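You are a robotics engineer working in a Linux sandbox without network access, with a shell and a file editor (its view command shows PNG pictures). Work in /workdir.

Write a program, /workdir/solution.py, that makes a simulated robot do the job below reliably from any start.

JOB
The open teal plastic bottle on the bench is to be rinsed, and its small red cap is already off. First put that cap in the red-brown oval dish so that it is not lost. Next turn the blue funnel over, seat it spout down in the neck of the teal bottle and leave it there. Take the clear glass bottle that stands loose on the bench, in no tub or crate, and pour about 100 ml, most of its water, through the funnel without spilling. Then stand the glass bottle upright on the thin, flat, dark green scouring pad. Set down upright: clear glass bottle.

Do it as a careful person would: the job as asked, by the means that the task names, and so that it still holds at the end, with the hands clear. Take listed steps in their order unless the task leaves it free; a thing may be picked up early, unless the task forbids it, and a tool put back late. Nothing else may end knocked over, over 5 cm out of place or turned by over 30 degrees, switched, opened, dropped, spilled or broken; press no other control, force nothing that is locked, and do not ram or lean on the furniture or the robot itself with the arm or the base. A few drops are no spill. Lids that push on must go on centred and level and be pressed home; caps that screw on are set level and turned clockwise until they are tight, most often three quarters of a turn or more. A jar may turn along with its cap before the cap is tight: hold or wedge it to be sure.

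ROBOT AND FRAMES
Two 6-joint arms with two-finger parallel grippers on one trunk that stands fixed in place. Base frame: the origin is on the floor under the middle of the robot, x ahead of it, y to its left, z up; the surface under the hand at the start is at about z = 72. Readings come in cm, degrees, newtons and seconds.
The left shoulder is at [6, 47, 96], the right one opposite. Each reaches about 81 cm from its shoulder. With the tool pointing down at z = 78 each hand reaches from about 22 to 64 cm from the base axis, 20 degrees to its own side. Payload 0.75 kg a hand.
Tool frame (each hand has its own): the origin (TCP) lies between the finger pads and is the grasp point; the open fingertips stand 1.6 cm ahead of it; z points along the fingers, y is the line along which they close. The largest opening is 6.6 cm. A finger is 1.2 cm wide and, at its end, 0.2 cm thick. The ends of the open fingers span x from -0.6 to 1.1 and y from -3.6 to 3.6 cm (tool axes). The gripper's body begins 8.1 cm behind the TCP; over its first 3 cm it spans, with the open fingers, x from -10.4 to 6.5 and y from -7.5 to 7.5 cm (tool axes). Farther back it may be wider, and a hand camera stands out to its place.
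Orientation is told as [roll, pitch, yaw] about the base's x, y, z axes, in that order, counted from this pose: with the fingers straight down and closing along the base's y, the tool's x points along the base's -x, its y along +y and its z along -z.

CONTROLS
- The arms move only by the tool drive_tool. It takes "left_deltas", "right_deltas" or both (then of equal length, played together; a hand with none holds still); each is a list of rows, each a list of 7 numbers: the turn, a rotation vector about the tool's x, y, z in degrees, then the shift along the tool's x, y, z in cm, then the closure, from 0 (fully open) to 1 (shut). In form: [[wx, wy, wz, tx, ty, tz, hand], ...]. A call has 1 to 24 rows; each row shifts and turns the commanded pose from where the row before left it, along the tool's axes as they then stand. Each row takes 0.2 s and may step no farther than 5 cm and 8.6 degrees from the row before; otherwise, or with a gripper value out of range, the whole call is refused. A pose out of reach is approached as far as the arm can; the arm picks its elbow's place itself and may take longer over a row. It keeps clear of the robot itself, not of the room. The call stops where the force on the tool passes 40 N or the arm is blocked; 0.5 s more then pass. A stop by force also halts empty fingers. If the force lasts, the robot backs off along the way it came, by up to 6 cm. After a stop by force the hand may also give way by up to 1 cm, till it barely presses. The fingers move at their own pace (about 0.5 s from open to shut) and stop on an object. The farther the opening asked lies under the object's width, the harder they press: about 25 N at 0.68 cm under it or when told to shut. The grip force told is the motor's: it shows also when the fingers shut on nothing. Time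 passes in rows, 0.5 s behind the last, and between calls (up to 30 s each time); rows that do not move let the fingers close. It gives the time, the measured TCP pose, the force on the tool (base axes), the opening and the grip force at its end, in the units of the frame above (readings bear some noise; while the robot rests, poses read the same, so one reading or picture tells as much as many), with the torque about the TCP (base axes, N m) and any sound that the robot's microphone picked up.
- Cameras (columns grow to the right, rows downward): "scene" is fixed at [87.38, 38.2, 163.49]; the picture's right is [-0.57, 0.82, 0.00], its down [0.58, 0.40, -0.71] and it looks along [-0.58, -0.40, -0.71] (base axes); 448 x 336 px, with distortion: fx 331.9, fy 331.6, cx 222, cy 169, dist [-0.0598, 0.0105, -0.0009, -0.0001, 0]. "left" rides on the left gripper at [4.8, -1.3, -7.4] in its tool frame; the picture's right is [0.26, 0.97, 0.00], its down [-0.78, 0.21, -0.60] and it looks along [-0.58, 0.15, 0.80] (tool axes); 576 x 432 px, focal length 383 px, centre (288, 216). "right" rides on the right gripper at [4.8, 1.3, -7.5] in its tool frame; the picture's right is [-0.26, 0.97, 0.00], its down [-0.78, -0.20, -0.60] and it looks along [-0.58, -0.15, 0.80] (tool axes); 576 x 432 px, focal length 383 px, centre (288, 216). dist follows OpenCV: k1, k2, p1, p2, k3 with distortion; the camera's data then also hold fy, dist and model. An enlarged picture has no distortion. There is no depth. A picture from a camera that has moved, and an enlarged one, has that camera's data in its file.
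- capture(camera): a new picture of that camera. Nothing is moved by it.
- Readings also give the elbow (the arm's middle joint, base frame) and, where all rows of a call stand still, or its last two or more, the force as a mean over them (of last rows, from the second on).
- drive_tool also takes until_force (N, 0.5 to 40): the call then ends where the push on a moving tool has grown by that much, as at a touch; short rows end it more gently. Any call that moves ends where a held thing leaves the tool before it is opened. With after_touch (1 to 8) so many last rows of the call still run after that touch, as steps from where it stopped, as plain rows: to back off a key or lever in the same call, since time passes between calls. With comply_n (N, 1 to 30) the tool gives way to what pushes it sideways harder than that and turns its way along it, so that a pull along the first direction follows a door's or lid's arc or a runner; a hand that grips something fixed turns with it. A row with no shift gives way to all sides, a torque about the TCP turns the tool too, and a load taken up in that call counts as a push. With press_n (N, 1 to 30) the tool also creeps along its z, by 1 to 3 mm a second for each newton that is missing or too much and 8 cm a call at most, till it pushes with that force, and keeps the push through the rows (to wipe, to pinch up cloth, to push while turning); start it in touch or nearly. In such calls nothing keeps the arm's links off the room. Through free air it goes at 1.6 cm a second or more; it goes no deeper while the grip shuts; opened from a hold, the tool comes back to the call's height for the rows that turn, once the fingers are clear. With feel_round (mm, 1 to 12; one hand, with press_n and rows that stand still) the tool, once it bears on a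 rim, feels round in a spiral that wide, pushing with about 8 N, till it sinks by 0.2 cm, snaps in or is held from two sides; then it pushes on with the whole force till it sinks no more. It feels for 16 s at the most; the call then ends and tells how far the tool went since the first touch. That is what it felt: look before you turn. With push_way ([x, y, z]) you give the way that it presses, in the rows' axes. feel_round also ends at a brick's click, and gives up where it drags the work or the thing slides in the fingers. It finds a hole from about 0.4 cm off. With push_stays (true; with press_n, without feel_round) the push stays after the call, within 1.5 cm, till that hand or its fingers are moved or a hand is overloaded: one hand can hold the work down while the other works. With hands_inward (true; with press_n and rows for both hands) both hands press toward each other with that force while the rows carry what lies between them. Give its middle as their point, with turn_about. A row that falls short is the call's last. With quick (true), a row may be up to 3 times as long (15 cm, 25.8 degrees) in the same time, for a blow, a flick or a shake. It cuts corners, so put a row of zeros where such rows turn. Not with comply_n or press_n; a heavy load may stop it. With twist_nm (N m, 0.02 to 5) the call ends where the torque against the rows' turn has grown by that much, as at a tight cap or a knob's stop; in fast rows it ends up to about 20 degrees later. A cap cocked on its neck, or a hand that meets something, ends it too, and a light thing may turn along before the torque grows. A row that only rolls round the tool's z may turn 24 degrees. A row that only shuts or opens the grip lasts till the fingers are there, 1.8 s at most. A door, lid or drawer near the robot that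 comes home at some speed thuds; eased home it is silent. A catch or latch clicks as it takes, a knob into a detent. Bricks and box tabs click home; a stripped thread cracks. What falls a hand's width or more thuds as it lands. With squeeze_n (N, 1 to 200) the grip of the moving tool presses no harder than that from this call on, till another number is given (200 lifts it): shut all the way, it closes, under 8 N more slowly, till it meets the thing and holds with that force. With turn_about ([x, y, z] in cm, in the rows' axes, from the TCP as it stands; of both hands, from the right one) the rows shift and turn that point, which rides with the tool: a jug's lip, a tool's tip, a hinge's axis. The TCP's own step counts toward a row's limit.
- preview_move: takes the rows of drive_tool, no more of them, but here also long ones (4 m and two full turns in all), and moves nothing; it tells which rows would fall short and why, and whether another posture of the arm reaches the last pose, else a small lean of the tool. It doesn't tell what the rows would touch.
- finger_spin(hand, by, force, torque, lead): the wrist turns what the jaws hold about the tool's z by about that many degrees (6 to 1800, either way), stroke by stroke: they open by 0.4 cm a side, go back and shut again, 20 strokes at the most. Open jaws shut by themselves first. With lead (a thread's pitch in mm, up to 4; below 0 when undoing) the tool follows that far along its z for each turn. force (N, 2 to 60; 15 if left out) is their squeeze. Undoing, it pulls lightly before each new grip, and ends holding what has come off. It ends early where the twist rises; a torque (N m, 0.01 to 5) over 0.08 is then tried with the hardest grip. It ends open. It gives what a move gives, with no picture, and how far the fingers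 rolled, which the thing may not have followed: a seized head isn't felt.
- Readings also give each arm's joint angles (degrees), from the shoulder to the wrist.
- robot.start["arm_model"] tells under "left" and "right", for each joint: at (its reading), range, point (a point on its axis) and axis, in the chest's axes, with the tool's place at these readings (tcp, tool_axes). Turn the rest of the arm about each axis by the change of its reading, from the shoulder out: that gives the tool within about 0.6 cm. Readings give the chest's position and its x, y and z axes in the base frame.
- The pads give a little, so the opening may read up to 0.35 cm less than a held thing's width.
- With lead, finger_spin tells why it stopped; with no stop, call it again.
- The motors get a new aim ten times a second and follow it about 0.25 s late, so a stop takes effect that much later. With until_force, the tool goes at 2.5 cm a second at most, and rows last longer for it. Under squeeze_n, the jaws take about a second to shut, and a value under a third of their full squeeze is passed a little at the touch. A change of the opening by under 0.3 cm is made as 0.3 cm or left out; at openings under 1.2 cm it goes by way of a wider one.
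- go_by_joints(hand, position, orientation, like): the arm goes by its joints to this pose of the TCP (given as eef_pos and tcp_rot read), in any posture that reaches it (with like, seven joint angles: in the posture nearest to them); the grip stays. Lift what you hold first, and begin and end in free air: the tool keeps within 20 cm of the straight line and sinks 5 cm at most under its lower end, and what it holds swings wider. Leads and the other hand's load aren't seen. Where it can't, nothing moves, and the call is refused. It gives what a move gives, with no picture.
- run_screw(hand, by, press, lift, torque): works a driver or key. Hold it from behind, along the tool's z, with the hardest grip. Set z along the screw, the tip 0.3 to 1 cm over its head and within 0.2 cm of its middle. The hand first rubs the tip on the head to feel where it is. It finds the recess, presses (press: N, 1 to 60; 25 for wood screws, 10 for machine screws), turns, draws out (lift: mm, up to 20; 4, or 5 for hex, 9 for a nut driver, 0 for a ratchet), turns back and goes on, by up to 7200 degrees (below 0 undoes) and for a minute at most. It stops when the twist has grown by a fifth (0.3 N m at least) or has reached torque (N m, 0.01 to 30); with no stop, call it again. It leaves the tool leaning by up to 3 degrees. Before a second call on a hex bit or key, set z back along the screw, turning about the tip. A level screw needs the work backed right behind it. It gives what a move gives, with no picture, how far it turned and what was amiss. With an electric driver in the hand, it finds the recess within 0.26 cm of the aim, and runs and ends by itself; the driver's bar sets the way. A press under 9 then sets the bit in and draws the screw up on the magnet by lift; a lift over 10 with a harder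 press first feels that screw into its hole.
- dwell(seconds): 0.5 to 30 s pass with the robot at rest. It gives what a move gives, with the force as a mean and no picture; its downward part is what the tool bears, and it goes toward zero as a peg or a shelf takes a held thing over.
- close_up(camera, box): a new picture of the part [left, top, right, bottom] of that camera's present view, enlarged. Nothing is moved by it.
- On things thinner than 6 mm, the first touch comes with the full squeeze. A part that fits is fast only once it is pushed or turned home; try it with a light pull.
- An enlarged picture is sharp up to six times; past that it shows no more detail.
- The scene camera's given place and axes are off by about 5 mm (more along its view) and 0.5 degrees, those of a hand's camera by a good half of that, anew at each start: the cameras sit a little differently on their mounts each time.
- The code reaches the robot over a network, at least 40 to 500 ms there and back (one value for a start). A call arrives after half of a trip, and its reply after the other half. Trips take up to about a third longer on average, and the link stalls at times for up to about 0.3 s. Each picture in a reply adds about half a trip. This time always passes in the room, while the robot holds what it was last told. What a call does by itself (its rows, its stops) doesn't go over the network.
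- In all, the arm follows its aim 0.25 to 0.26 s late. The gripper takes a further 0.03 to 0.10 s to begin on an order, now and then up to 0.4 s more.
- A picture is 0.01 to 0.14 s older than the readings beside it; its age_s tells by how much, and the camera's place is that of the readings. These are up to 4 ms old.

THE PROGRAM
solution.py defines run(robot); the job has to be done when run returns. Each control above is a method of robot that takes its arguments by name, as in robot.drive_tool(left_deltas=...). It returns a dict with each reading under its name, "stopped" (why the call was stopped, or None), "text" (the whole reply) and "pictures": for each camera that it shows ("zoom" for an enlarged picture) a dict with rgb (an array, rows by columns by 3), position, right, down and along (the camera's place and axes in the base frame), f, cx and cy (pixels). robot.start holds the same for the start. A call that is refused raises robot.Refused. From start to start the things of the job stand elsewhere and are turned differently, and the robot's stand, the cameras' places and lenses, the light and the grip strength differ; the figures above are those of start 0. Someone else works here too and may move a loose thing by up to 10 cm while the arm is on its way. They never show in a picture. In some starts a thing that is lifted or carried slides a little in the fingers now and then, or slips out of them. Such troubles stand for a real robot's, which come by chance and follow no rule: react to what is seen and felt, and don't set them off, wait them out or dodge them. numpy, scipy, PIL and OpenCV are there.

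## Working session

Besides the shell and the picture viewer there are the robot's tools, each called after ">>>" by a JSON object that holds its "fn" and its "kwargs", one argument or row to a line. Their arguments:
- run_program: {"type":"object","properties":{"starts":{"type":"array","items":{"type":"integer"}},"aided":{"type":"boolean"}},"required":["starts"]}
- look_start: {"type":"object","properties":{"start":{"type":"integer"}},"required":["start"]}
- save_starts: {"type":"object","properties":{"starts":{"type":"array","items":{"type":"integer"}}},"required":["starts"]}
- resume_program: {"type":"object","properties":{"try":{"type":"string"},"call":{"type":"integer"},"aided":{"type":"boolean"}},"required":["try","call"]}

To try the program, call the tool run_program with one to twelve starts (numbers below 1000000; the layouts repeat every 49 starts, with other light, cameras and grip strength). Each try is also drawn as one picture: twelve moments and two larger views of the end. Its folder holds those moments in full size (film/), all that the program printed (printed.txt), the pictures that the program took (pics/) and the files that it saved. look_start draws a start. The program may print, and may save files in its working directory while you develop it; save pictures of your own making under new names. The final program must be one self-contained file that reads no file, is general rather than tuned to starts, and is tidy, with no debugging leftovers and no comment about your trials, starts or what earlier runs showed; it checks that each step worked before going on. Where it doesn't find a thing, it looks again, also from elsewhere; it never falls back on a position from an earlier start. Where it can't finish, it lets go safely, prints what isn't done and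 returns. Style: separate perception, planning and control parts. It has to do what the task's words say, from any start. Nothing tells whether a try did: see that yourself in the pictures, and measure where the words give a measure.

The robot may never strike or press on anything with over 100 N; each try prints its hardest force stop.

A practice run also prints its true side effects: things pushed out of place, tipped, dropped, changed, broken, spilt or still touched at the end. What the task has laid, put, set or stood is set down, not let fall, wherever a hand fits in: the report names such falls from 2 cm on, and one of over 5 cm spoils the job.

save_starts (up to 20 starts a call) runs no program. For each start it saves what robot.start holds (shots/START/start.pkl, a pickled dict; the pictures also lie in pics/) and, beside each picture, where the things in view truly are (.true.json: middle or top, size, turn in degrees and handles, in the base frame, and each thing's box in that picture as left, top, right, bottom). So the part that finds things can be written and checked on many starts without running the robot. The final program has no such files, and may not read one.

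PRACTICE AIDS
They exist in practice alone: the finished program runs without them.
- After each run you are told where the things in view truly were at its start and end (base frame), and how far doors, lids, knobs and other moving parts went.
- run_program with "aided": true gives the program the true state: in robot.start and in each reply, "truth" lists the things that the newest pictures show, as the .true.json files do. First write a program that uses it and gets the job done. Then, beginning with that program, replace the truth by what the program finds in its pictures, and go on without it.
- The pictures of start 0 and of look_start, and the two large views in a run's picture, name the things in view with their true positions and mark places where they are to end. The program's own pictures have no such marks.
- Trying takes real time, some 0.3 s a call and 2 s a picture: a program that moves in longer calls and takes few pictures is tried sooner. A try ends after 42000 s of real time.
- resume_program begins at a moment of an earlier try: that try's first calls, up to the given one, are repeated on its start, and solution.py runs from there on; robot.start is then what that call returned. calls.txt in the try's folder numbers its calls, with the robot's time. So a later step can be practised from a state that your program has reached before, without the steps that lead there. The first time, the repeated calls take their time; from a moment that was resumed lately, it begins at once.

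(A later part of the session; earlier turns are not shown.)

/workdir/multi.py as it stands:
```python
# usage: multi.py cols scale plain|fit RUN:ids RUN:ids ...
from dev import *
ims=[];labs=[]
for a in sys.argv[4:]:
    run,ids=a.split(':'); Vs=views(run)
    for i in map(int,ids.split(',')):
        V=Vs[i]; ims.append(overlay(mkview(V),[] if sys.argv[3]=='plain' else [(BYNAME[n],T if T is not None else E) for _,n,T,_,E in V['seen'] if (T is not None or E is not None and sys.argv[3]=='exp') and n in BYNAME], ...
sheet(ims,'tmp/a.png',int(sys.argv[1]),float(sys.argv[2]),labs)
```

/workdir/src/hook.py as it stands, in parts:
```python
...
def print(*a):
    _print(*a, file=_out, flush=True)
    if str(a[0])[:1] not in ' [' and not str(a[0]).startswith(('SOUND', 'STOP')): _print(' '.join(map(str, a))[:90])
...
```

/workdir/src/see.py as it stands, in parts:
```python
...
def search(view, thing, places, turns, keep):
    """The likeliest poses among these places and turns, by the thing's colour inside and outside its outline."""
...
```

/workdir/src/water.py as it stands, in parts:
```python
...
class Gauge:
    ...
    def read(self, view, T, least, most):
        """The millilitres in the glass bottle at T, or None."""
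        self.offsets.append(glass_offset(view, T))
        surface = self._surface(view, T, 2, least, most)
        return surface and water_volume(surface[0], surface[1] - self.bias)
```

View /workdir/runs/045_start301/film.png

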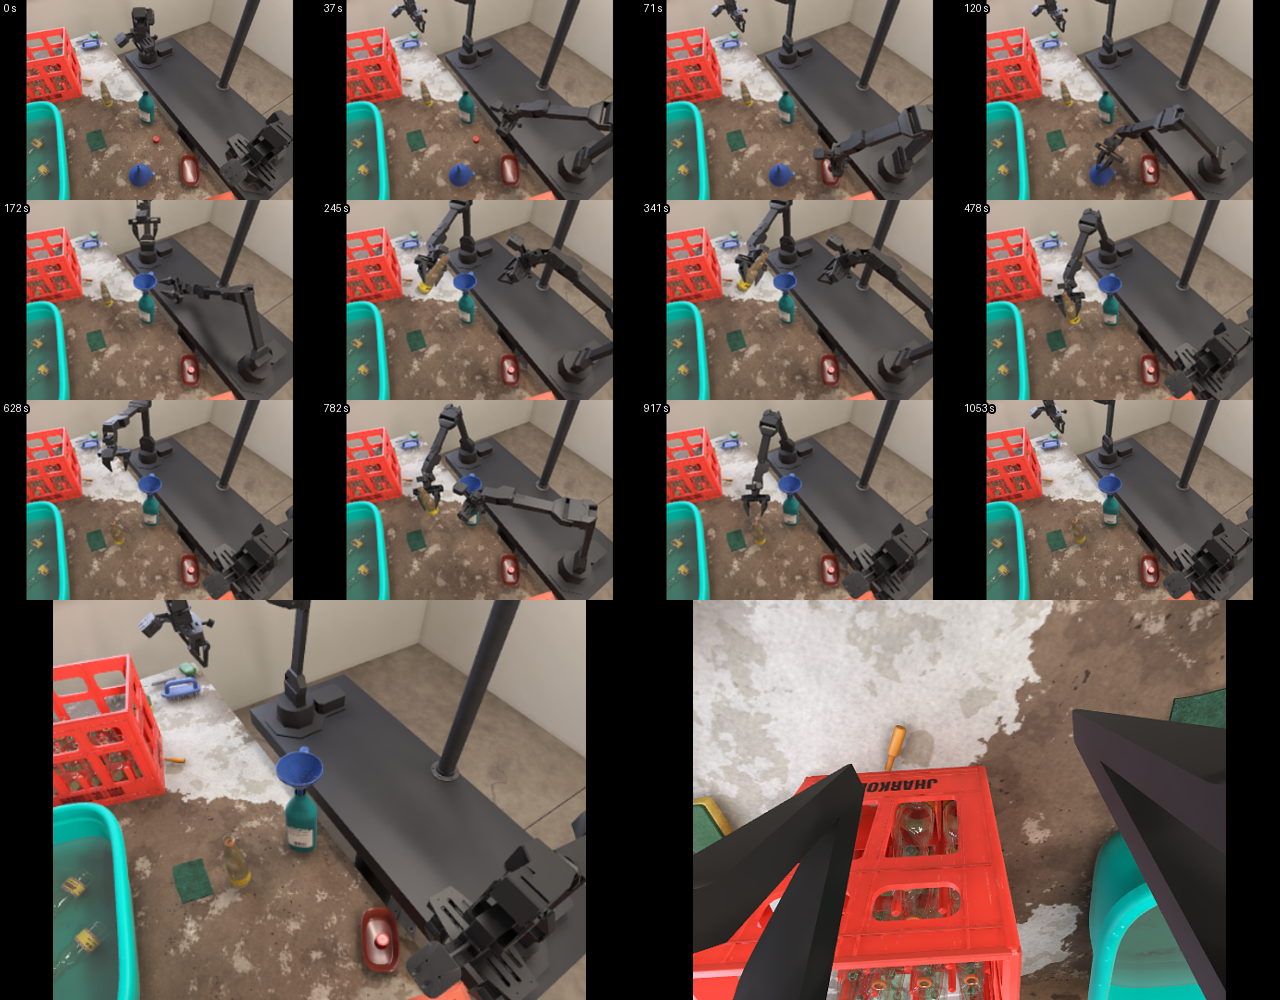

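```bash
cd /workdir && grep -n "scouring pad" runs/045_start301/trace.txt | head -12 | cut -c1-160; grep -n "in hand glass" runs/045_start301/trace.txt | head -24 | cut -c1-120;  python multi.py 4 0.7 exp 045_start301:57,58,59,60,61,63,66,70,72,74,81,82
```

```text
7:  v3 c2 left spot scouring pad: [60.06 -8.43 67.03] ax [ 0.05 -0.03  1.  ] sup 0.97 vis 1.00 
11:  v4 c4 right spot scouring pad: [ 62.26 -11.    74.98] ax [-0.03  0.08  1.  ] sup 0.99 vis 1.00 
17:  v7 c9 scene spot scouring pad: [ 62.   -13.14  72.15] ax [-0.  0.  1.] sup 0.99 vis 1.00 
23:  v8 c12 left spot scouring pad: [54.67 -1.7  69.77] ax [ 0.16 -0.08  0.98] sup 0.64 vis 1.00 
31:  v9 c15 left spot scouring pad: [57.   -2.81 71.07] ax [ 0.17 -0.    0.99] sup 0.95 vis 0.73 
52:  v16 c52 left spot scouring pad: [55.2  -4.92 72.01] ax [0.01 0.01 1.  ] sup 0.60 vis 0.64 
99:  v33 c106 right spot scouring pad: [ 59.58 -12.37  73.55] ax [-0.04  0.07  1.  ] sup 0.95 vis 0.81 
167:  v60 c206 left track scouring pad: [51.3  -4.35 76.55] ax [0.01 0.03 1.  ] sup 0.51 vis 0.93 
169:  v61 c207 scene track scouring pad: NONE
170:  OFFSET glass bottle -> scouring pad [-3.71  6.93  0.46] expected [ 2.13  6.45 -7.34]
176:  v63 c212 left track scouring pad: [49.02 -2.35 79.  ] ax [-0.01  0.01  1.  ] sup 0.53 vis 0.93 
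178:  v64 c213 scene track scouring pad: NONE
107:  v37 c126 in hand glass bottle: height 7.76 slide 0.3 gap 5.38
111:  v38 c128 in hand glass bottle: height 8.06 slide 0.05 gap 5.38
118:  v41 c135 in hand glass bottle: height 8.11 slide -0.08 gap 5.38
119:  v42 c138 in hand glass bottle: height 8.03 slide -0.0 gap 5.38
120:  v43 c141 in hand glass bottle: height 8.03 slide -0.0 gap 5.38
121:  v44 c144 in hand glass bottle: height 8.03 slide -0.03 gap 5.38
122:  v45 c147 in hand glass bottle: height 8.01 slide -0.0 gap 5.38
123:  v46 c150 in hand glass bottle: height 8.01 slide -0.0 gap 5.38
124:  v47 c153 in hand glass bottle: height 8.01 slide -0.03 gap 5.38
136:  v49 c162 in hand glass bottle: height 7.98 slide -0.0 gap 5.35
138:  v50 c165 in hand glass bottle: height 7.98 slide -0.0 gap 5.35
140:  v51 c168 in hand glass bottle: height 7.98 slide -0.03 gap 5.25
145:  v53 c177 in hand glass bottle: height 7.96 slide -0.0 gap 5.25
147:  v54 c180 in hand glass bottle: height 7.96 slide -0.03 gap 5.25
152:  v56 c190 in hand glass bottle: height 7.93 slide 0.07 gap 5.18
154:  v57 c193 in hand glass bottle: height 8.01 slide 0.02 gap 5.18
160:  v58 c202 in hand glass bottle: height 8.03 slide 0.32 gap 4.92
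164:  v59 c204 in hand glass bottle: height 8.36 slide 0.42 gap 4.85
173:  v62 c210 in hand glass bottle: height 8.78 slide -0.05 gap 4.85
180:  v65 c217 in hand glass bottle: height 8.73 slide -0.0 gap 4.85
228:  v80 c265 in hand glass bottle: height 7.66 slide 0.32 gap 5.31
232:  v81 c268 in hand glass bottle: height 7.99 slide 1.92 gap 5.21
239:  v84 c274 in hand glass bottle: height 9.91 slide -0.05 gap 5.21
286:  v99 c319 in hand glass bottle: height 7.78 slide 0.3 gap 5.41
```

View /workdir/tmp/a.png

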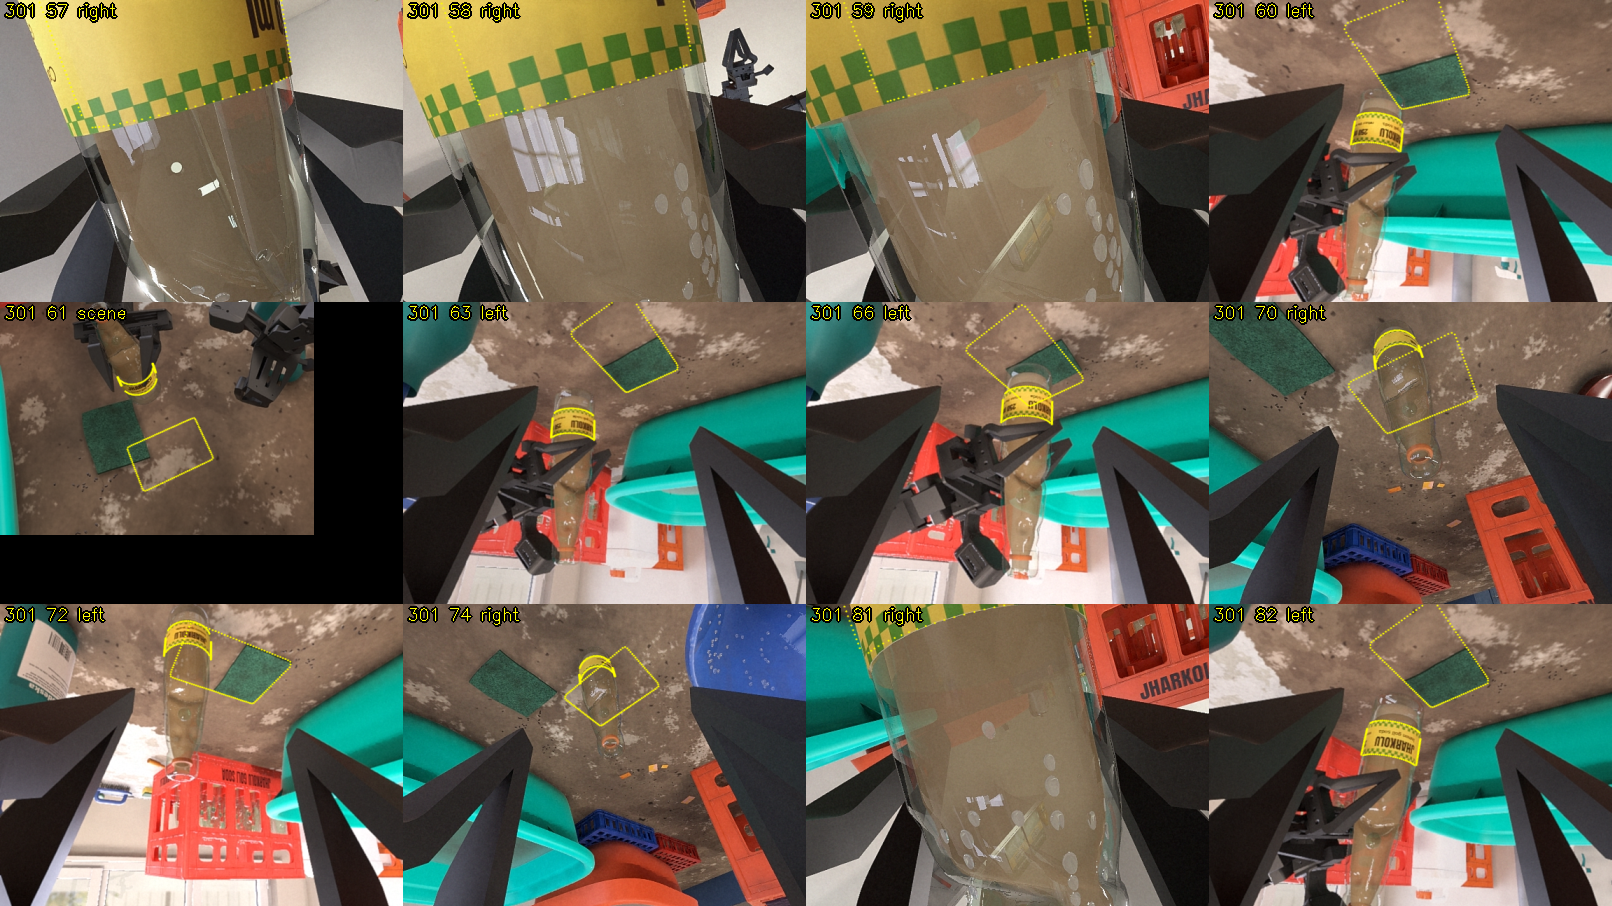

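```bash
cd /workdir && sed -n '/line_up.*funnel/,/\] pour/p' runs/045_start294/trace.txt | grep -v "scene track" | awk '{k=$0} !seen[k]++' | cut -c1-150 | head -150
```

```text
[140s c72] line_up left funnel 
  plan left 1.2 [  43.   22.  106.  -39.  -57. -150.] [23.  36.1 21.9 22.3 16.9] 0.2s
  v22 c75 in hand funnel: height 9.61 slide -0.2 gap 1.23
  plan right 0.5 [53.  1. 75.  3. 79. -7.] [20.   7.8 41.6 32.6 41.3] 0.1s
  v23 c77 right track funnel: [ 39.02  -0.18 115.33] ax [-0.06  0.1  -0.99] sup 0.73 vis 1.00 
  v23 c77 right track teal bottle: [38.32  1.7  72.25] ax [ 0.04 -0.05  1.  ] sup 1.00 vis 0.47 
  OFFSET funnel -> teal bottle [ 1.14 -0.89 -6.13] expected [-0.22 -0.22 -4.27]
  v25 c81 right track funnel: [ 40.06  -0.98 112.43] ax [-0.06  0.09 -0.99] sup 0.76 vis 1.00 
  v25 c81 right track teal bottle: [38.25  1.7  72.26] ax [ 0.04 -0.05  1.  ] sup 1.00 vis 0.46 
  OFFSET funnel -> teal bottle [ 0.03  0.03 -3.19] expected [ 0.06  0.08 -3.58]
  SINK left 1.16
Trying again: the funnel's spout has not gone into the neck.
[174s c89] seat_funnel
  plan right 0.6 [  0. -11.  78.   0. 112.   0.] [25.  36.3 44.5 37.3 22.5] 0.0s
  v27 c91 in hand funnel: height 9.41 slide 0.27 gap 1.23
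  plan left 0.0 [  43.   26.  103.  -39.  -58. -150.] [22.5 35.6 20.4 22.6 16.9] 0.2s
[178s c91] line_up left funnel 
  plan left 0.0 [  43.   26.  103.  -39.  -58. -150.] [22.5 35.6 20.4 22.6 16.9] 0.1s
  v28 c93 in hand funnel: height 9.69 slide -0.35 gap 1.23
  plan right 0.5 [51. -3. 76.  4. 82. -9.] [23.8 10.4 43.1 33.9 39.9] 0.1s
  v29 c95 right track funnel: [ 39.61  -0.58 116.01] ax [-0.02  0.07 -1.  ] sup 0.66 vis 1.00 
  v29 c95 right track teal bottle: [38.22  1.53 72.47] ax [ 0.04 -0.04  1.  ] sup 1.00 vis 0.52 
  OFFSET funnel -> teal bottle [ 0.12 -0.06 -6.61] expected [-0.06  0.01 -6.74]
  v31 c99 right track funnel: [ 39.7   -0.5  113.13] ax [-0.02  0.06 -1.  ] sup 0.78 vis 1.00 
  v31 c99 right track teal bottle: [38.24  1.64 72.47] ax [ 0.04 -0.05  1.  ] sup 1.00 vis 0.50 
  OFFSET funnel -> teal bottle [-0.13  0.03 -3.69] expected [-0.09 -0.03 -3.52]
  plan right 2.8 [ 83.  27.  55. -40.  92.  80.] [18.5  8.5 35.3 25.5 42.2] 0.1s
  v33 c102 right track funnel: [ 40.22  -0.58 110.98] ax [-0.04  0.04 -1.  ] sup 0.72 vis 1.00 
  v33 c102 right track teal bottle: [39.   -0.01 70.44] ax [ 0.01 -0.    1.  ] sup 0.82 vis 0.26 
  v31 c99 right track teal bottle: [38.18  1.52 72.48] ax [ 0.04 -0.04  1.  ] sup 1.00 vis 0.50 
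  OFFSET funnel -> teal bottle [-0.18 -0.03 -3.7 ] expected [-0.13  0.03 -3.69]
  plan right 1.1 [52. -3. 77.  3. 82. -8.] [23.5 11.3 42.8 33.5 39.9] 0.0s
  v35 c105 right track funnel: [ 39.86  -0.49 112.84] ax [-0.03  0.06 -1.  ] sup 0.82 vis 1.00 
  v35 c105 right track teal bottle: [38.36  1.56 72.39] ax [ 0.04 -0.04  1.  ] sup 0.97 vis 0.57 
  v33 c102 right track teal bottle: [39.31 -0.07 70.29] ax [ 0. -0.  1.] sup 0.82 vis 0.26 
  v31 c99 right track teal bottle: [38.17  1.54 72.48] ax [ 0.04 -0.04  1.  ] sup 1.00 vis 0.50 
  OFFSET funnel -> teal bottle [-0.17 -0.03 -3.64] expected [-0.18 -0.03 -3.7 ]
  SINK left 1.22
[217s c117] seat_funnel
  plan right 0.6 [  0. -11.  78.   0. 112.   0.] [25.  36.2 44.5 37.3 22.5] 0.0s
  v37 c119 in hand funnel: height 9.34 slide 0.32 gap 1.23
  plan left 0.0 [  43.   26.  103.  -39.  -58. -150.] [22.6 35.7 20.4 22.7 16.9] 0.2s
[221s c119] line_up left funnel 
  v38 c121 in hand funnel: height 9.66 slide -0.23 gap 1.23
  plan right 0.5 [51. -3. 76.  4. 82. -9.] [23.9 10.5 43.2 34.  39.8] 0.2s
  v39 c123 right track funnel: [ 39.77  -0.52 116.02] ax [-0.02  0.06 -1.  ] sup 0.69 vis 1.00 
  v39 c123 right track teal bottle: [38.24  1.56 72.38] ax [ 0.04 -0.04  1.  ] sup 1.00 vis 0.50 
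  OFFSET funnel -> teal bottle [-0.06 -0.09 -6.6 ] expected [-0.13 -0.12 -6.8 ]
  v41 c127 right track funnel: [ 39.57  -0.43 113.08] ax [-0.02  0.05 -1.  ] sup 0.81 vis 1.00 
  v41 c127 right track teal bottle: [38.22  1.59 72.42] ax [ 0.04 -0.04  1.  ] sup 1.00 vis 0.50 
  OFFSET funnel -> teal bottle [-0.    0.01 -3.62] expected [ 0.    0.01 -3.46]
  plan right 2.8 [ 83.  27.  55. -40.  92.  79.] [18.4  8.5 35.4 25.5 42.2] 0.1s
  v43 c130 right track funnel: [ 39.84  -0.58 110.99] ax [-0.02  0.03 -1.  ] sup 0.68 vis 1.00 
  v43 c130 right track teal bottle: [39.79 -0.25 70.09] ax [-0. -0.  1.] sup 0.85 vis 0.26 
  v41 c127 right track teal bottle: [38.22  1.59 72.4 ] ax [ 0.04 -0.04  1.  ] sup 1.00 vis 0.50 
  OFFSET funnel -> teal bottle [-0.03 -0.04 -3.66] expected [-0.    0.01 -3.62]
  plan right 4.0 [  16.   19.   84.   56.   82. -100.] [13.4 12.5 30.7 30.9 15.7] 0.1s
  v45 c134 right track funnel: [ 41.62  -1.05 113.89] ax [-0.    0.05 -1.  ] sup 0.89 vis 1.00 
  v45 c134 right track teal bottle: [41.48 -0.01 73.77] ax [ 0.01 -0.02  1.  ] sup 1.00 vis 0.36 
  v43 c130 right track teal bottle: [39.27 -0.2  70.28] ax [ 0.01 -0.    1.  ] sup 0.88 vis 0.25 
  v41 c127 right track teal bottle: [38.21  1.56 72.43] ax [ 0.04 -0.04  1.  ] sup 1.00 vis 0.50 
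  OFFSET funnel -> teal bottle [ 0.   -0.01 -3.46] expected [-0.03 -0.04 -3.66]
  plan right 1.0 [51. -3. 77.  3. 83. -8.] [23.5 11.4 43.  33.8 39.7] 0.1s
  v47 c137 right track funnel: [ 39.57  -0.55 112.64] ax [-0.03  0.06 -1.  ] sup 0.81 vis 1.00 
  v47 c137 right track teal bottle: [38.41  1.53 72.48] ax [ 0.03 -0.05  1.  ] sup 0.97 vis 0.59 
  v45 c134 right track teal bottle: [41.44  0.16 73.74] ax [ 0.01 -0.02  1.  ] sup 1.00 vis 0.36 
  v43 c130 right track teal bottle: [38.95 -0.19 70.45] ax [0.01 0.   1.  ] sup 0.86 vis 0.27 
  v41 c127 right track teal bottle: [38.21  1.57 72.42] ax [ 0.04 -0.04  1.  ] sup 1.00 vis 0.50 
  OFFSET funnel -> teal bottle [ 0.04  0.   -3.41] expected [ 0.   -0.01 -3.46]
  SINK left 1.08
[268s c146] seat_funnel
  plan right 0.5 [  0. -11.  78.   0. 112.   0.] [25.  36.3 44.5 37.3 22.5] 0.0s
  v49 c148 in hand funnel: height 9.44 slide 0.22 gap 1.23
  plan left 0.0 [  43.   26.  103.  -40.  -58. -150.] [22.8 35.7 20.6 23.  16.8] 0.2s
[272s c148] line_up left funnel 
  plan left 0.0 [  43.   26.  103.  -40.  -58. -150.] [22.8 35.7 20.6 23.  16.8] 0.1s
  v50 c150 in hand funnel: height 9.66 slide -0.35 gap 1.23
  plan right 0.5 [51. -3. 75.  4. 83. -9.] [24.  10.3 43.4 34.3 39.8] 0.1s
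  v51 c152 right track funnel: [ 39.84  -0.67 116.3 ] ax [-0.02  0.06 -1.  ] sup 0.66 vis 1.00 
  v51 c152 right track teal bottle: [38.29  1.58 72.36] ax [ 0.04 -0.04  1.  ] sup 1.00 vis 0.50 
  OFFSET funnel -> teal bottle [-0.12  0.05 -6.93] expected [-0.03  0.12 -6.77]
  v53 c160 right track funnel: [ 39.65  -0.47 113.06] ax [-0.02  0.06 -1.  ] sup 0.81 vis 1.00 
  v53 c160 right track teal bottle: [38.33  1.65 72.44] ax [ 0.04 -0.04  1.  ] sup 1.02 vis 0.49 
  OFFSET funnel -> teal bottle [-0.06 -0.   -3.56] expected [-0.07 -0.04 -3.36]
  plan right 2.7 [ 83.  27.  55. -40.  91.  80.] [18.3  8.5 35.2 25.4 42.2] 0.1s
  v55 c163 right track funnel: [ 39.99  -0.63 111.09] ax [-0.03  0.04 -1.  ] sup 0.71 vis 1.00 
  v55 c163 right track teal bottle: [39.28 -0.13 70.34] ax [ 0. -0.  1.] sup 0.88 vis 0.25 
  v53 c160 right track teal bottle: [38.31  1.65 72.41] ax [ 0.04 -0.04  1.  ] sup 1.00 vis 0.50 
  OFFSET funnel -> teal bottle [-0.09 -0.05 -3.67] expected [-0.06 -0.   -3.56]
  plan right 3.9 [  15.   19.   85.   56.   82. -101.] [13.2 12.6 30.5 30.8 15.6] 0.1s
  v57 c167 right track funnel: [ 41.65  -1.1  114.21] ax [ 0.    0.05 -1.  ] sup 0.93 vis 1.00 
  v57 c167 right track teal bottle: [41.54 -0.29 73.75] ax [ 0.01 -0.01  1.  ] sup 0.98 vis 0.38 
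  v55 c163 right track teal bottle: [40.02 -0.27 70.08] ax [-0.01 -0.    1.  ] sup 0.85 vis 0.26 
  v53 c160 right track teal bottle: [38.28  1.58 72.49] ax [ 0.04 -0.04  1.  ] sup 1.02 vis 0.49 
  OFFSET funnel -> teal bottle [-0.02 -0.04 -3.63] expected [-0.09 -0.05 -3.67]
  plan right 5.5 [ -2.  -7.  84.  41. 101. -83.] [21.5 28.5 44.1 37.2 21. ] 0.1s
  v59 c170 right track funnel: [ 41.04  -0.3  115.12] ax [ 0.02  0.07 -1.  ] sup 0.89 vis 1.00 
  v59 c170 right track teal bottle: [41.58  2.06 74.42] ax [-0.01 -0.05  1.  ] sup 0.84 vis 0.77 
  v57 c167 right track teal bottle: [41.53 -0.38 73.8 ] ax [ 0.01 -0.02  1.  ] sup 0.98 vis 0.37 
  v55 c163 right track teal bottle: [39.5  -0.2  70.23] ax [ 0. -0.  1.] sup 0.88 vis 0.25 
  v53 c160 right track teal bottle: [38.28  1.58 72.45] ax [ 0.04 -0.04  1.  ] sup 1.02 vis 0.49 
  OFFSET funnel -> teal bottle [ 0.03 -0.05 -3.64] expected [-0.02 -0.04 -3.63]
  plan right 1.0 [51. -3. 76.  3. 83. -8.] [23.6 11.6 43.2 33.9 39.7] 0.0s
  v61 c173 right track funnel: [ 39.48  -0.47 113.15] ax [-0.02  0.06 -1.  ] sup 0.84 vis 1.00 
  v61 c173 right track teal bottle: [38.18  1.47 72.51] ax [ 0.04 -0.04  1.  ] sup 1.02 vis 0.52 
  v59 c170 right track teal bottle: [41.58  2.13 74.41] ax [-0.01 -0.05  1.  ] sup 0.83 vis 0.77 
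  v57 c167 right track teal bottle: [41.59 -0.57 73.79] ax [ 0.   -0.01  1.  ] sup 0.98 vis 0.37 
  v55 c163 right track teal bottle: [39.88 -0.22 70.13] ax [-0.01 -0.    1.  ] sup 0.85 vis 0.26 
  v53 c160 right track teal bottle: [38.3   1.62 72.46] ax [ 0.04 -0.04  1.  ] sup 1.02 vis 0.49 
  OFFSET funnel -> teal bottle [ 0.06 -0.05 -3.66] expected [ 0.03 -0.05 -3.64]
  SINK left 1.56
[329s c183] seat_funnel
  plan right 0.5 [  0. -11.  78.   0. 112.   0.] [25.  36.2 44.5 37.3 22.5] 0.0s
  v63 c185 in hand funnel: height 9.31 slide 0.35 gap 1.23
  plan left 0.0 [  43.   27.  102.  -39.  -58. -150.] [22.5 35.7 20.2 22.8 16.8] 0.1s
[333s c185] line_up left funnel 
  v64 c187 in hand funnel: height 9.66 slide -0.25 gap 1.23
  plan right 0.5 [51. -3. 76.  4. 82. -9.] [23.8 10.6 43.2 34.  39.7] 0.1s
  v65 c189 right track funnel: [ 39.89  -0.55 116.07] ax [-0.01  0.07 -1.  ] sup 0.70 vis 1.00 
  v65 c189 right track teal bottle: [38.3   1.64 72.46] ax [ 0.04 -0.04  1.  ] sup 0.98 vis 0.51 
  OFFSET funnel -> teal bottle [-0.23 -0.08 -6.64] expected [-0.07 -0.03 -6.99]
  v67 c194 right track funnel: [ 39.45  -0.54 113.14] ax [-0.01  0.05 -1.  ] sup 0.81 vis 1.00 
  v67 c194 right track teal bottle: [38.38  1.7  72.41] ax [ 0.04 -0.04  1.  ] sup 0.98 vis 0.50 
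  OFFSET funnel -> teal bottle [ 0.09  0.08 -3.6 ] expected [ 0.03  0.   -3.49]
  plan right 2.8 [ 83.  27.  55. -40.  92.  80.] [18.4  8.8 35.4 25.5 42.3] 0.1s
  v69 c197 right track funnel: [ 39.63  -0.66 110.88] ax [ 0.05  0.02 -1.  ] sup 0.74 vis 1.00 
  v69 c197 right track teal bottle: [39.26 -0.36 70.21] ax [0.01 0.01 1.  ] sup 0.84 vis 0.25 
  v67 c194 right track teal bottle: [38.27  1.57 72.51] ax [ 0.04 -0.04  1.  ] sup 1.00 vis 0.50 
  OFFSET funnel -> teal bottle [ 0.01  0.04 -3.76] expected [ 0.09  0.08 -3.6 ]
  plan right 4.0 [  15.   18.   85.   56.   82. -101.] [13.2 12.5 30.6 30.8 15.6] 0.1s
  v71 c201 right track funnel: [ 41.48  -1.28 113.86] ax [ 0.    0.06 -1.  ] sup 0.93 vis 1.00 
  v71 c201 right track teal bottle: [41.57 -0.25 73.76] ax [ 0.   -0.01  1.  ] sup 0.98 vis 0.36 
  v69 c197 right track teal bottle: [40.03 -0.47 69.9 ] ax [-0.    0.01  1.  ] sup 0.82 vis 0.26 
  v67 c194 right track teal bottle: [38.3   1.61 72.49] ax [ 0.04 -0.04  1.  ] sup 1.00 vis 0.50 
  OFFSET funnel -> teal bottle [ 0.05  0.07 -3.51] expected [ 0.01  0.04 -3.76]
  plan right 5.5 [ -2.  -7.  84.  41. 101. -83.] [21.6 28.5 44.2 37.3 21.3] 0.1s
  v73 c204 right track funnel: [ 40.83  -0.38 114.58] ax [ 0.02  0.09 -1.  ] sup 0.93 vis 1.00 
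  v73 c204 right track teal bottle: [41.55  2.56 74.01] ax [-0.01 -0.03  1.  ] sup 0.85 vis 0.77 
  v71 c201 right track teal bottle: [41.56  0.23 73.71] ax [ 0.   -0.02  1.  ] sup 0.96 vis 0.38 
  v69 c197 right track teal bottle: [39.33 -0.36 70.19] ax [0.01 0.01 1.  ] sup 0.84 vis 0.25 
  v67 c194 right track teal bottle: [38.36  1.68 72.46] ax [ 0.04 -0.05  1.  ] sup 0.98 vis 0.50 
  OFFSET funnel -> teal bottle [ 0.1   0.07 -3.44] expected [ 0.05  0.07 -3.51]
  plan right 1.0 [51. -4. 78.  3. 82. -9.] [23.2 11.7 42.8 33.7 39.2] 0.0s
  v75 c207 right track funnel: [ 39.37  -0.6  112.61] ax [-0.02  0.06 -1.  ] sup 0.81 vis 1.00 
  v75 c207 right track teal bottle: [38.25  1.47 72.49] ax [ 0.04 -0.04  1.  ] sup 0.99 vis 0.55 
  v73 c204 right track teal bottle: [41.57  2.38 74.22] ax [-0.01 -0.04  1.  ] sup 0.84 vis 0.77 
  v71 c201 right track teal bottle: [41.58 -0.2  73.79] ax [ 0.   -0.02  1.  ] sup 0.96 vis 0.37 
  v69 c197 right track teal bottle: [39.29 -0.34 70.2 ] ax [0.01 0.   1.  ] sup 0.84 vis 0.25 
  v67 c194 right track teal bottle: [38.29  1.6  72.52] ax [ 0.04 -0.04  1.  ] sup 0.98 vis 0.50 
  OFFSET funnel -> teal bottle [ 0.13  0.07 -3.38] expected [ 0.1   0.07 -3.44]
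```

```bash
cd /workdir && sed -n '/line_up.*funnel/,/\] pour/p' runs/045_start304/trace.txt | awk '{k=$0} !seen[k]++' | cut -c1-150 | head -70
```

```text
[110s c68] line_up right funnel 
  plan right 1.7 [ 44.   9. 126.  52. -70. 145.] [15.6 46.  22.7 20.6 29.6] 0.2s
  v22 c72 in hand funnel: height 8.80 slide -0.15 gap 1.54
  plan left 2.9 [63. 17. 79. -4. 29.  5.] [22.9 10.5 34.5 27.1 28.2] 0.1s
  v23 c74 left track funnel: [ 47.76 -29.17 114.79] ax [-0.01  0.07 -1.  ] sup 0.76 vis 1.00 
  v23 c74 left track teal bottle: [ 51.37 -25.65  70.92] ax [-0.07 -0.    1.  ] sup 1.00 vis 0.26 
  v24 c75 scene track funnel: [ 47.55 -29.13 115.69] ax [-0.07  0.04 -1.  ] sup 0.83 vis 1.00 
  v24 c75 scene track teal bottle: [ 47.38 -27.73  70.45] ax [ 0. -0.  1.] sup 0.82 vis 0.69 
  OFFSET funnel -> teal bottle [ 1.53  2.36 -7.02] expected [-0.02 -0.07 -7.42]
  v25 c82 left track funnel: [ 49.45 -26.84 111.68] ax [ 0.01  0.09 -1.  ] sup 0.69 vis 1.00 
  v25 c82 left track teal bottle: [ 50.49 -24.73  71.26] ax [-0.06 -0.01  1.  ] sup 1.00 vis 0.26 
  v26 c83 scene track funnel: [ 49.28 -26.64 112.44] ax [-0.07  0.05 -1.  ] sup 0.85 vis 1.00 
  v26 c83 scene track teal bottle: [ 49.32 -24.08  73.8 ] ax [ 0. -0.  1.] sup 0.78 vis 0.81 
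  OFFSET funnel -> teal bottle [-0.15 -0.16 -3.74] expected [-0.03  0.01 -3.58]
  v27 c86 left track funnel: [ 48.65 -25.87 111.53] ax [ 0.06 -0.   -1.  ] sup 0.69 vis 1.00 
  v27 c86 left track teal bottle: [ 50.19 -23.99  71.47] ax [-0.06 -0.03  1.  ] sup 0.85 vis 0.26 
  v28 c87 scene track funnel: [ 48.52 -25.77 112.24] ax [-0.02 -0.03 -1.  ] sup 0.79 vis 1.00 
  v28 c87 scene track teal bottle: [ 49.33 -24.02  73.83] ax [ 0. -0.  1.] sup 0.77 vis 0.81 
  OFFSET funnel -> teal bottle [-0.07 -0.15 -3.6 ] expected [ 0.   -0.02 -3.46]
  SINK left -0.00
  v29 c96 left track funnel: [ 49.25 -26.44 107.94] ax [ 0.03  0.03 -1.  ] sup 0.74 vis 1.00 
  still there False (0.85, array([-0.09, -0.09, -3.4 ]))
Trying again: the funnel's spout has not gone into the neck.
[153s c98] seat_funnel
  plan left 1.0 [  0. -11.  78.   0. 112.   0.] [46.  46.  44.5 37.3  9.5] 0.0s
  v30 c100 in hand funnel: height 8.65 slide 0.25 gap 1.54
  plan right 0.1 [ 45.  12. 120.  53. -69. 143.] [17.3 46.  22.7 21.4 31.5] 0.1s
[158s c100] line_up right funnel 
  v31 c102 in hand funnel: height 8.90 slide -0.35 gap 1.54
  plan left 2.9 [60. 15. 82.  1. 28. -1.] [22.7 10.2 34.5 27.8 27.8] 0.1s
  v32 c104 left track funnel: [ 49.19 -27.17 114.53] ax [-0.01  0.09 -1.  ] sup 0.76 vis 1.00 
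  v32 c104 left track teal bottle: [ 50.1  -24.31  71.05] ax [-0.05 -0.01  1.  ] sup 1.00 vis 0.23 
  v33 c105 scene track funnel: [ 48.81 -27.31 115.29] ax [-0.07  0.04 -1.  ] sup 0.83 vis 1.00 
  v33 c105 scene track teal bottle: [ 48.98 -24.67  73.23] ax [ 0. -0.  1.] sup 0.75 vis 0.76 
  OFFSET funnel -> teal bottle [ 0.08  0.13 -7.09] expected [-0.09 -0.15 -7.25]
  v34 c108 left track funnel: [ 49.13 -26.61 111.22] ax [ 0.02  0.07 -1.  ] sup 0.75 vis 1.00 
  v34 c108 left track teal bottle: [ 50.04 -23.76  71.12] ax [-0.06 -0.03  1.  ] sup 1.00 vis 0.23 
  v35 c109 scene track funnel: [ 49.18 -26.58 112.35] ax [-0.07  0.05 -1.  ] sup 0.84 vis 1.00 
  v35 c109 scene track teal bottle: [ 49.26 -24.17  73.71] ax [ 0. -0.  1.] sup 0.78 vis 0.81 
  OFFSET funnel -> teal bottle [-0.15 -0.31 -3.72] expected [-0.01  0.02 -3.48]
  plan left 7.1 [ 22.  14.  80.  54.  70. -81.] [33.3 29.7 36.2 35.7 15.2] 0.1s
  v36 c111 left track funnel: [ 48.38 -25.85 106.9 ] ax [-0.04 -0.05 -1.  ] sup 0.85 vis 1.00 
  v36 c111 left track teal bottle: [ 48.04 -23.26  66.8 ] ax [-0.01 -0.01  1.  ] sup 1.00 vis 0.37 
  v37 c112 scene track funnel: [ 49.06 -26.71 112.11] ax [-0.07  0.04 -1.  ] sup 0.84 vis 1.00 
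  v37 c112 scene track teal bottle: [ 49.02 -24.61  73.28] ax [ 0. -0.  1.] sup 0.78 vis 0.82 
  v34 c108 left track teal bottle: [ 50.03 -23.87  71.14] ax [-0.06 -0.02  1.  ] sup 1.00 vis 0.23 
  OFFSET funnel -> teal bottle [-0.16 -0.42 -3.99] expected [-0.15 -0.31 -3.72]
  plan left 1.1 [60. 15. 82. -0. 28. -0.] [23.2 10.9 34.7 28.  27.8] 0.0s
  v38 c114 left track funnel: [ 49.15 -26.55 111.02] ax [ 0.01  0.07 -1.  ] sup 0.75 vis 1.00 
  v38 c114 left track teal bottle: [ 50.04 -23.81  71.17] ax [-0.06 -0.02  1.  ] sup 1.00 vis 0.25 
  v39 c115 scene track funnel: [ 49.13 -26.58 112.14] ax [-0.07  0.05 -1.  ] sup 0.84 vis 1.00 
  v39 c115 scene track teal bottle: [ 49.26 -24.18  73.71] ax [ 0. -0.  1.] sup 0.78 vis 0.81 
  v36 c111 left track teal bottle: [ 48.04 -23.44  66.72] ax [-0.01 -0.01  1.  ] sup 1.00 vis 0.36 
  v37 c112 scene track teal bottle: [ 49.01 -24.62  73.27] ax [ 0. -0.  1.] sup 0.78 vis 0.82 
  v34 c108 left track teal bottle: [ 50.12 -23.9   71.1 ] ax [-0.06 -0.02  1.  ] sup 1.00 vis 0.23 
  v35 c109 scene track teal bottle: [ 49.26 -24.17  73.7 ] ax [ 0. -0.  1.] sup 0.78 vis 0.81 
  OFFSET funnel -> teal bottle [-0.11 -0.32 -3.79] expected [-0.16 -0.42 -3.99]
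  SINK left -0.05
  v40 c120 left track funnel: [ 49.18 -26.65 107.61] ax [ 0.01  0.08 -1.  ] sup 0.72 vis 1.00 
  still there True (0.85, array([-0.13, -0.3 , -3.64]))
  v41 c121 left track teal bottle: [ 50.39 -23.57  70.18] ax [-0.05 -0.02  1.  ] sup 0.63 vis 0.23 
  still there True (1.5,)
[184s c121] let_go right         
  plan right 3.4 [  0. -11.  78.   0. 112.   0.] [22.2 36.  44.5 37.3 27.7] 0.0s
  v42 c130 left track funnel: [ 48.66 -26.64 103.85] ax [ 0.12  0.09 -0.99] sup 0.81 vis 1.00 
  v42 c130 left track teal bottle: [ 50.21 -24.14  71.18] ax [-0.07 -0.01  1.  ] sup 0.89 vis 0.26 
  v43 c131 scene track funnel: [ 47.33 -27.56 104.25] ax [ 0.06  0.02 -1.  ] sup 0.78 vis 1.00 
  v43 c131 scene track teal bottle: [ 48.59 -25.35  72.58] ax [ 0. -0.  1.] sup 0.76 vis 1.00 
  OFFSET funnel -> teal bottle [-0.5  -0.19  3.49] expected [-0.    0.    3.75]
[215s c131] pour
```

```bash
cd /workdir && python multi.py 4 0.7 exp 045_start294:21,22,25,27 045_start295:22,23 044_start289:21,22; python - <<'E'
import glob,re,numpy as np
def ax(l): 
    a=np.array(re.search(r'ax \[(.*?)\]',l).group(1).split(),float); return a/np.linalg.norm(a)
def sup(l): return float(re.search(r'sup (\S+)',l).group(1))
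for f in sorted(glob.glob('runs/04[2-5]*/trace.txt')):
    L=open(f).read().split('\n'); 
    fh=[float(l.split()[6])+float(l.split()[8]) for l in L if 'in hand funnel' in l and 'None' not in l] if '045' in f else []
    fg=[l.split()[-1] for l in L if 'in hand funnel' in l][:1]
    gg=[l.split()[-1] for l in L if 'in hand glass' in l]
    k=[i for i,l in enumerate(L) if 'stand_glass' in l]
    if not k: continue
    out=[]; g=None; n=0
    for l in L[k[0]:]:
        if 'let_go' in l: break
        if 'STOP' in l: out.append('STOP')
        if 'track glass' in l:
            g=None if 'NONE' in l else l
            if g and 'scene' in l: out.append('s[%.0f %.0f](%.2f)'%(*np.degrees(ax(l)[:2]),sup(l)))
        if 'track scour' in l and 'scene' not in l:
            out.append('| NONE' if 'NONE' in l or g is None else '| h[%.0f %.0f](%.2f %.2f)'%(*np.degrees((ax(g)-ax(l))[:2]),sup(g),sup(l)))
    print(f[5:17].replace('start',''),np.round(fh[:2],1),*fg,*gg[:1],*gg[-1:],*out)
E
```

```text
042_215 [] | h[6 -5](0.89 0.88) s[2 -1](0.74) | h[5 -5](0.94 0.91) s[3 -1](0.68) STOP STOP
042_216 [] | h[-5 -10](0.96 0.92) s[-4 -6](0.76) | h[-3 -11](0.96 0.81) s[-5 -6](0.79)
042_217 [] | h[1 0](0.83 0.91) s[2 1](0.71) | h[-2 1](0.79 0.82) s[-1 4](0.68) STOP STOP
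042_218 [] | h[5 -5](0.85 0.93) s[0 -1](0.77) | h[5 -5](0.97 0.84) s[1 -1](0.81)
042_220 [] | h[3 -4](0.76 0.95) s[1 -1](0.65) | h[3 -5](0.74 0.84) s[1 0](0.62)
042_221 [] | h[1 2](0.89 0.93) s[-3 5](0.66) | h[-2 5](0.73 0.79) s[-5 4](0.61)
042_222 [] | h[-3 0](0.82 0.94) s[-4 3](0.86) | h[-5 -1](0.69 0.90) s[-2 5](0.78)
042_223 [] | h[5 -1](0.89 0.93) | h[-6 0](0.68 0.94) STOP STOP
042_224 [] | h[1 1](0.85 0.99) s[-1 13](0.56) | h[-0 1](0.69 0.99) s[-2 13](0.57)
042_225 [] | h[4 -10](0.94 0.84) s[1 -7](0.71) | h[3 -15](0.89 0.66) s[-1 -7](0.54) STOP STOP
042_226 [] | h[-2 -9](0.95 0.96) | h[-2 -11](0.91 0.82) s[-7 -4](0.78)
043_277 [] | h[2 -4](0.78 0.86) | h[3 -6](0.71 0.71) STOP STOP
043_278 [] | h[0 -6](0.90 0.88) s[-4 -3](0.66) | h[-1 -5](0.82 0.86) s[-4 -5](0.68) STOP STOP
043_279 [] | h[3 -5](0.91 0.95) s[-0 -5](0.76) | h[2 -6](0.84 0.88) s[-1 -5](0.80) STOP STOP
043_280 [] | h[-5 1](0.89 0.97) s[-1 3](0.67) | h[-7 -1](0.72 0.82) s[-1 3](0.66)
043_281 [] | h[3 -3](0.93 0.96) s[-3 2](0.62) | h[2 -3](0.84 0.91) s[-1 5](0.59) STOP STOP
043_282 [] | h[6 -1](0.86 0.79) s[2 2](0.78) | h[9 -2](0.82 0.80) s[1 -1](0.78)
043_283 [] | h[-5 0](0.91 0.96) s[1 -0](0.50) | h[-7 1](0.67 0.97) s[6 -7](0.51) STOP STOP
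043_284 [] | h[5 -1](0.94 0.93) s[1 2](0.74) | h[4 -1](0.89 0.89) s[1 2](0.70) STOP
043_286 [] | h[3 -7](0.88 0.88) s[-1 -1](0.66) | h[1 -6](0.76 0.71) s[1 -1](0.63) STOP STOP
043_287 [] | h[4 -5](0.89 0.91) s[2 1](0.72) | h[1 -3](0.89 0.80) s[-1 1](0.71) STOP STOP
043_288 [] | h[5 -1](0.94 0.91) s[1 1](0.91) | h[6 -2](0.99 0.81) s[-1 1](0.92)
044_276 [] 1.76 5.29 5.24 | NONE s[-2 2](0.51) | h[0 -5](0.48 0.75) s[-3 -5](0.62) | h[5 -2](0.80 0.68) s[-5 -6](0.72) STOP STOP
044_285 [] 1.52 5.18 5.18 | h[-3 -7](0.86 0.90) s[-2 -3](0.59) | h[-9 -3](0.79 0.77) s[-2 -6](0.56) STOP STOP
044_286 [] 1.7 5.33 5.18 | h[3 -2](0.78 0.88) s[3 2](0.62) | h[-1 -3](0.70 0.70) s[1 2](0.55) STOP STOP
044_288 [] 1.73 5.44 5.34 | h[3 -3](0.92 0.94) s[-1 -2](0.93) | h[4 -5](0.94 0.89) s[-1 -2](0.93) STOP STOP
044_289 [] 1.19 5.32 5.24 | h[-1 -3](0.74 1.00) s[-6 6](0.71) | h[-3 -3](0.74 0.99) s[-6 3](0.59)
044_291 [] 1.76 5.26 5.26 | h[2 -6](0.92 0.92) s[1 -5](0.69) | h[-0 -6](0.94 0.87) s[0 -5](0.61) STOP STOP
044_292 [] 1.71 5.37 5.37 | h[2 -5](0.89 0.92) s[3 -2](0.62) | h[4 -8](0.90 0.81) s[-0 -3](0.59) STOP STOP
044_293 [] 1.5 5.42 5.42 | h[2 -1](0.94 0.93) s[1 5](0.70) | h[-0 -2](0.82 0.94) s[-0 4](0.69) STOP STOP
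045_294 [9.6 9.4] 1.26 5.15 5.24 | h[1 -1](0.82 0.91) s[-2 1](0.61) | h[-2 -5](0.87 0.81) s[-7 5](0.63) STOP STOP
045_295 [8.5 8.3] 1.56 5.3 5.3 | h[2 -1](0.96 0.89) s[-3 3](0.60) | h[0 -1](0.79 0.78) s[-5 8](0.54) STOP STOP
045_296 [8.5 8.5] 1.72 5.34 5.34 | h[1 -6](0.95 0.95) s[2 -5](0.74) | h[0 -7](0.80 0.95) s[3 -4](0.64) STOP STOP
045_297 [8.4 8.3] 1.46 5.49 5.49 | NONE s[0 -3](0.73) | h[4 -6](0.76 0.97) s[2 -2](0.73) | h[-1 -7](0.57 0.74) s[-2 -4](0.65)
045_298 [8.8 8.8] 1.77 5.42 5.42 | h[-0 -2](0.90 0.94) s[1 2](0.69) | h[-4 -1](0.78 0.72) s[-1 2](0.64)
045_299 [9.2 9.1] 1.65 5.42 5.42 | h[2 2](0.94 0.91) s[-7 6](0.54) | h[1 -1](0.89 0.72) s[-8 5](0.64)
045_300 [8.3 8.1] 1.42 5.58 5.58 | h[1 -5](0.91 0.91) s[1 -3](0.75) | h[-0 -7](0.96 0.89) s[1 -4](0.75) STOP STOP
045_301 [8.6 8.6] 1.52 5.38 5.15 | h[9 -7](0.80 0.51) s[-1 3](0.62) | h[11 -4](0.78 0.53) s[1 4](0.62) | NONE s[3 13](0.70)
045_302 [8.8 8.8] 1.74 5.41 5.23 | h[3 -11](0.88 0.89) s[-3 -4](0.82) | h[3 -15](0.94 0.73) s[-4 -5](0.81) STOP STOP
045_303 [8.1 8.1] 1.4 5.49 5.49 | h[-3 -10](0.86 0.94) s[-6 -9](0.71) | h[-2 -10](0.88 0.86) s[-6 -7](0.79) STOP STOP
045_304 [8.8 8.6] 1.6 5.38 5.38 | h[3 -5](0.79 0.84) s[6 5](0.51) | h[-0 -3](0.52 0.88) s[3 7](0.49)
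045_305 [8.8 8.8] 1.78 5.6 5.6 | h[2 -6](0.86 1.00) s[1 -2](0.71) | h[-0 -5](0.84 0.99) s[-1 -2](0.63)
```

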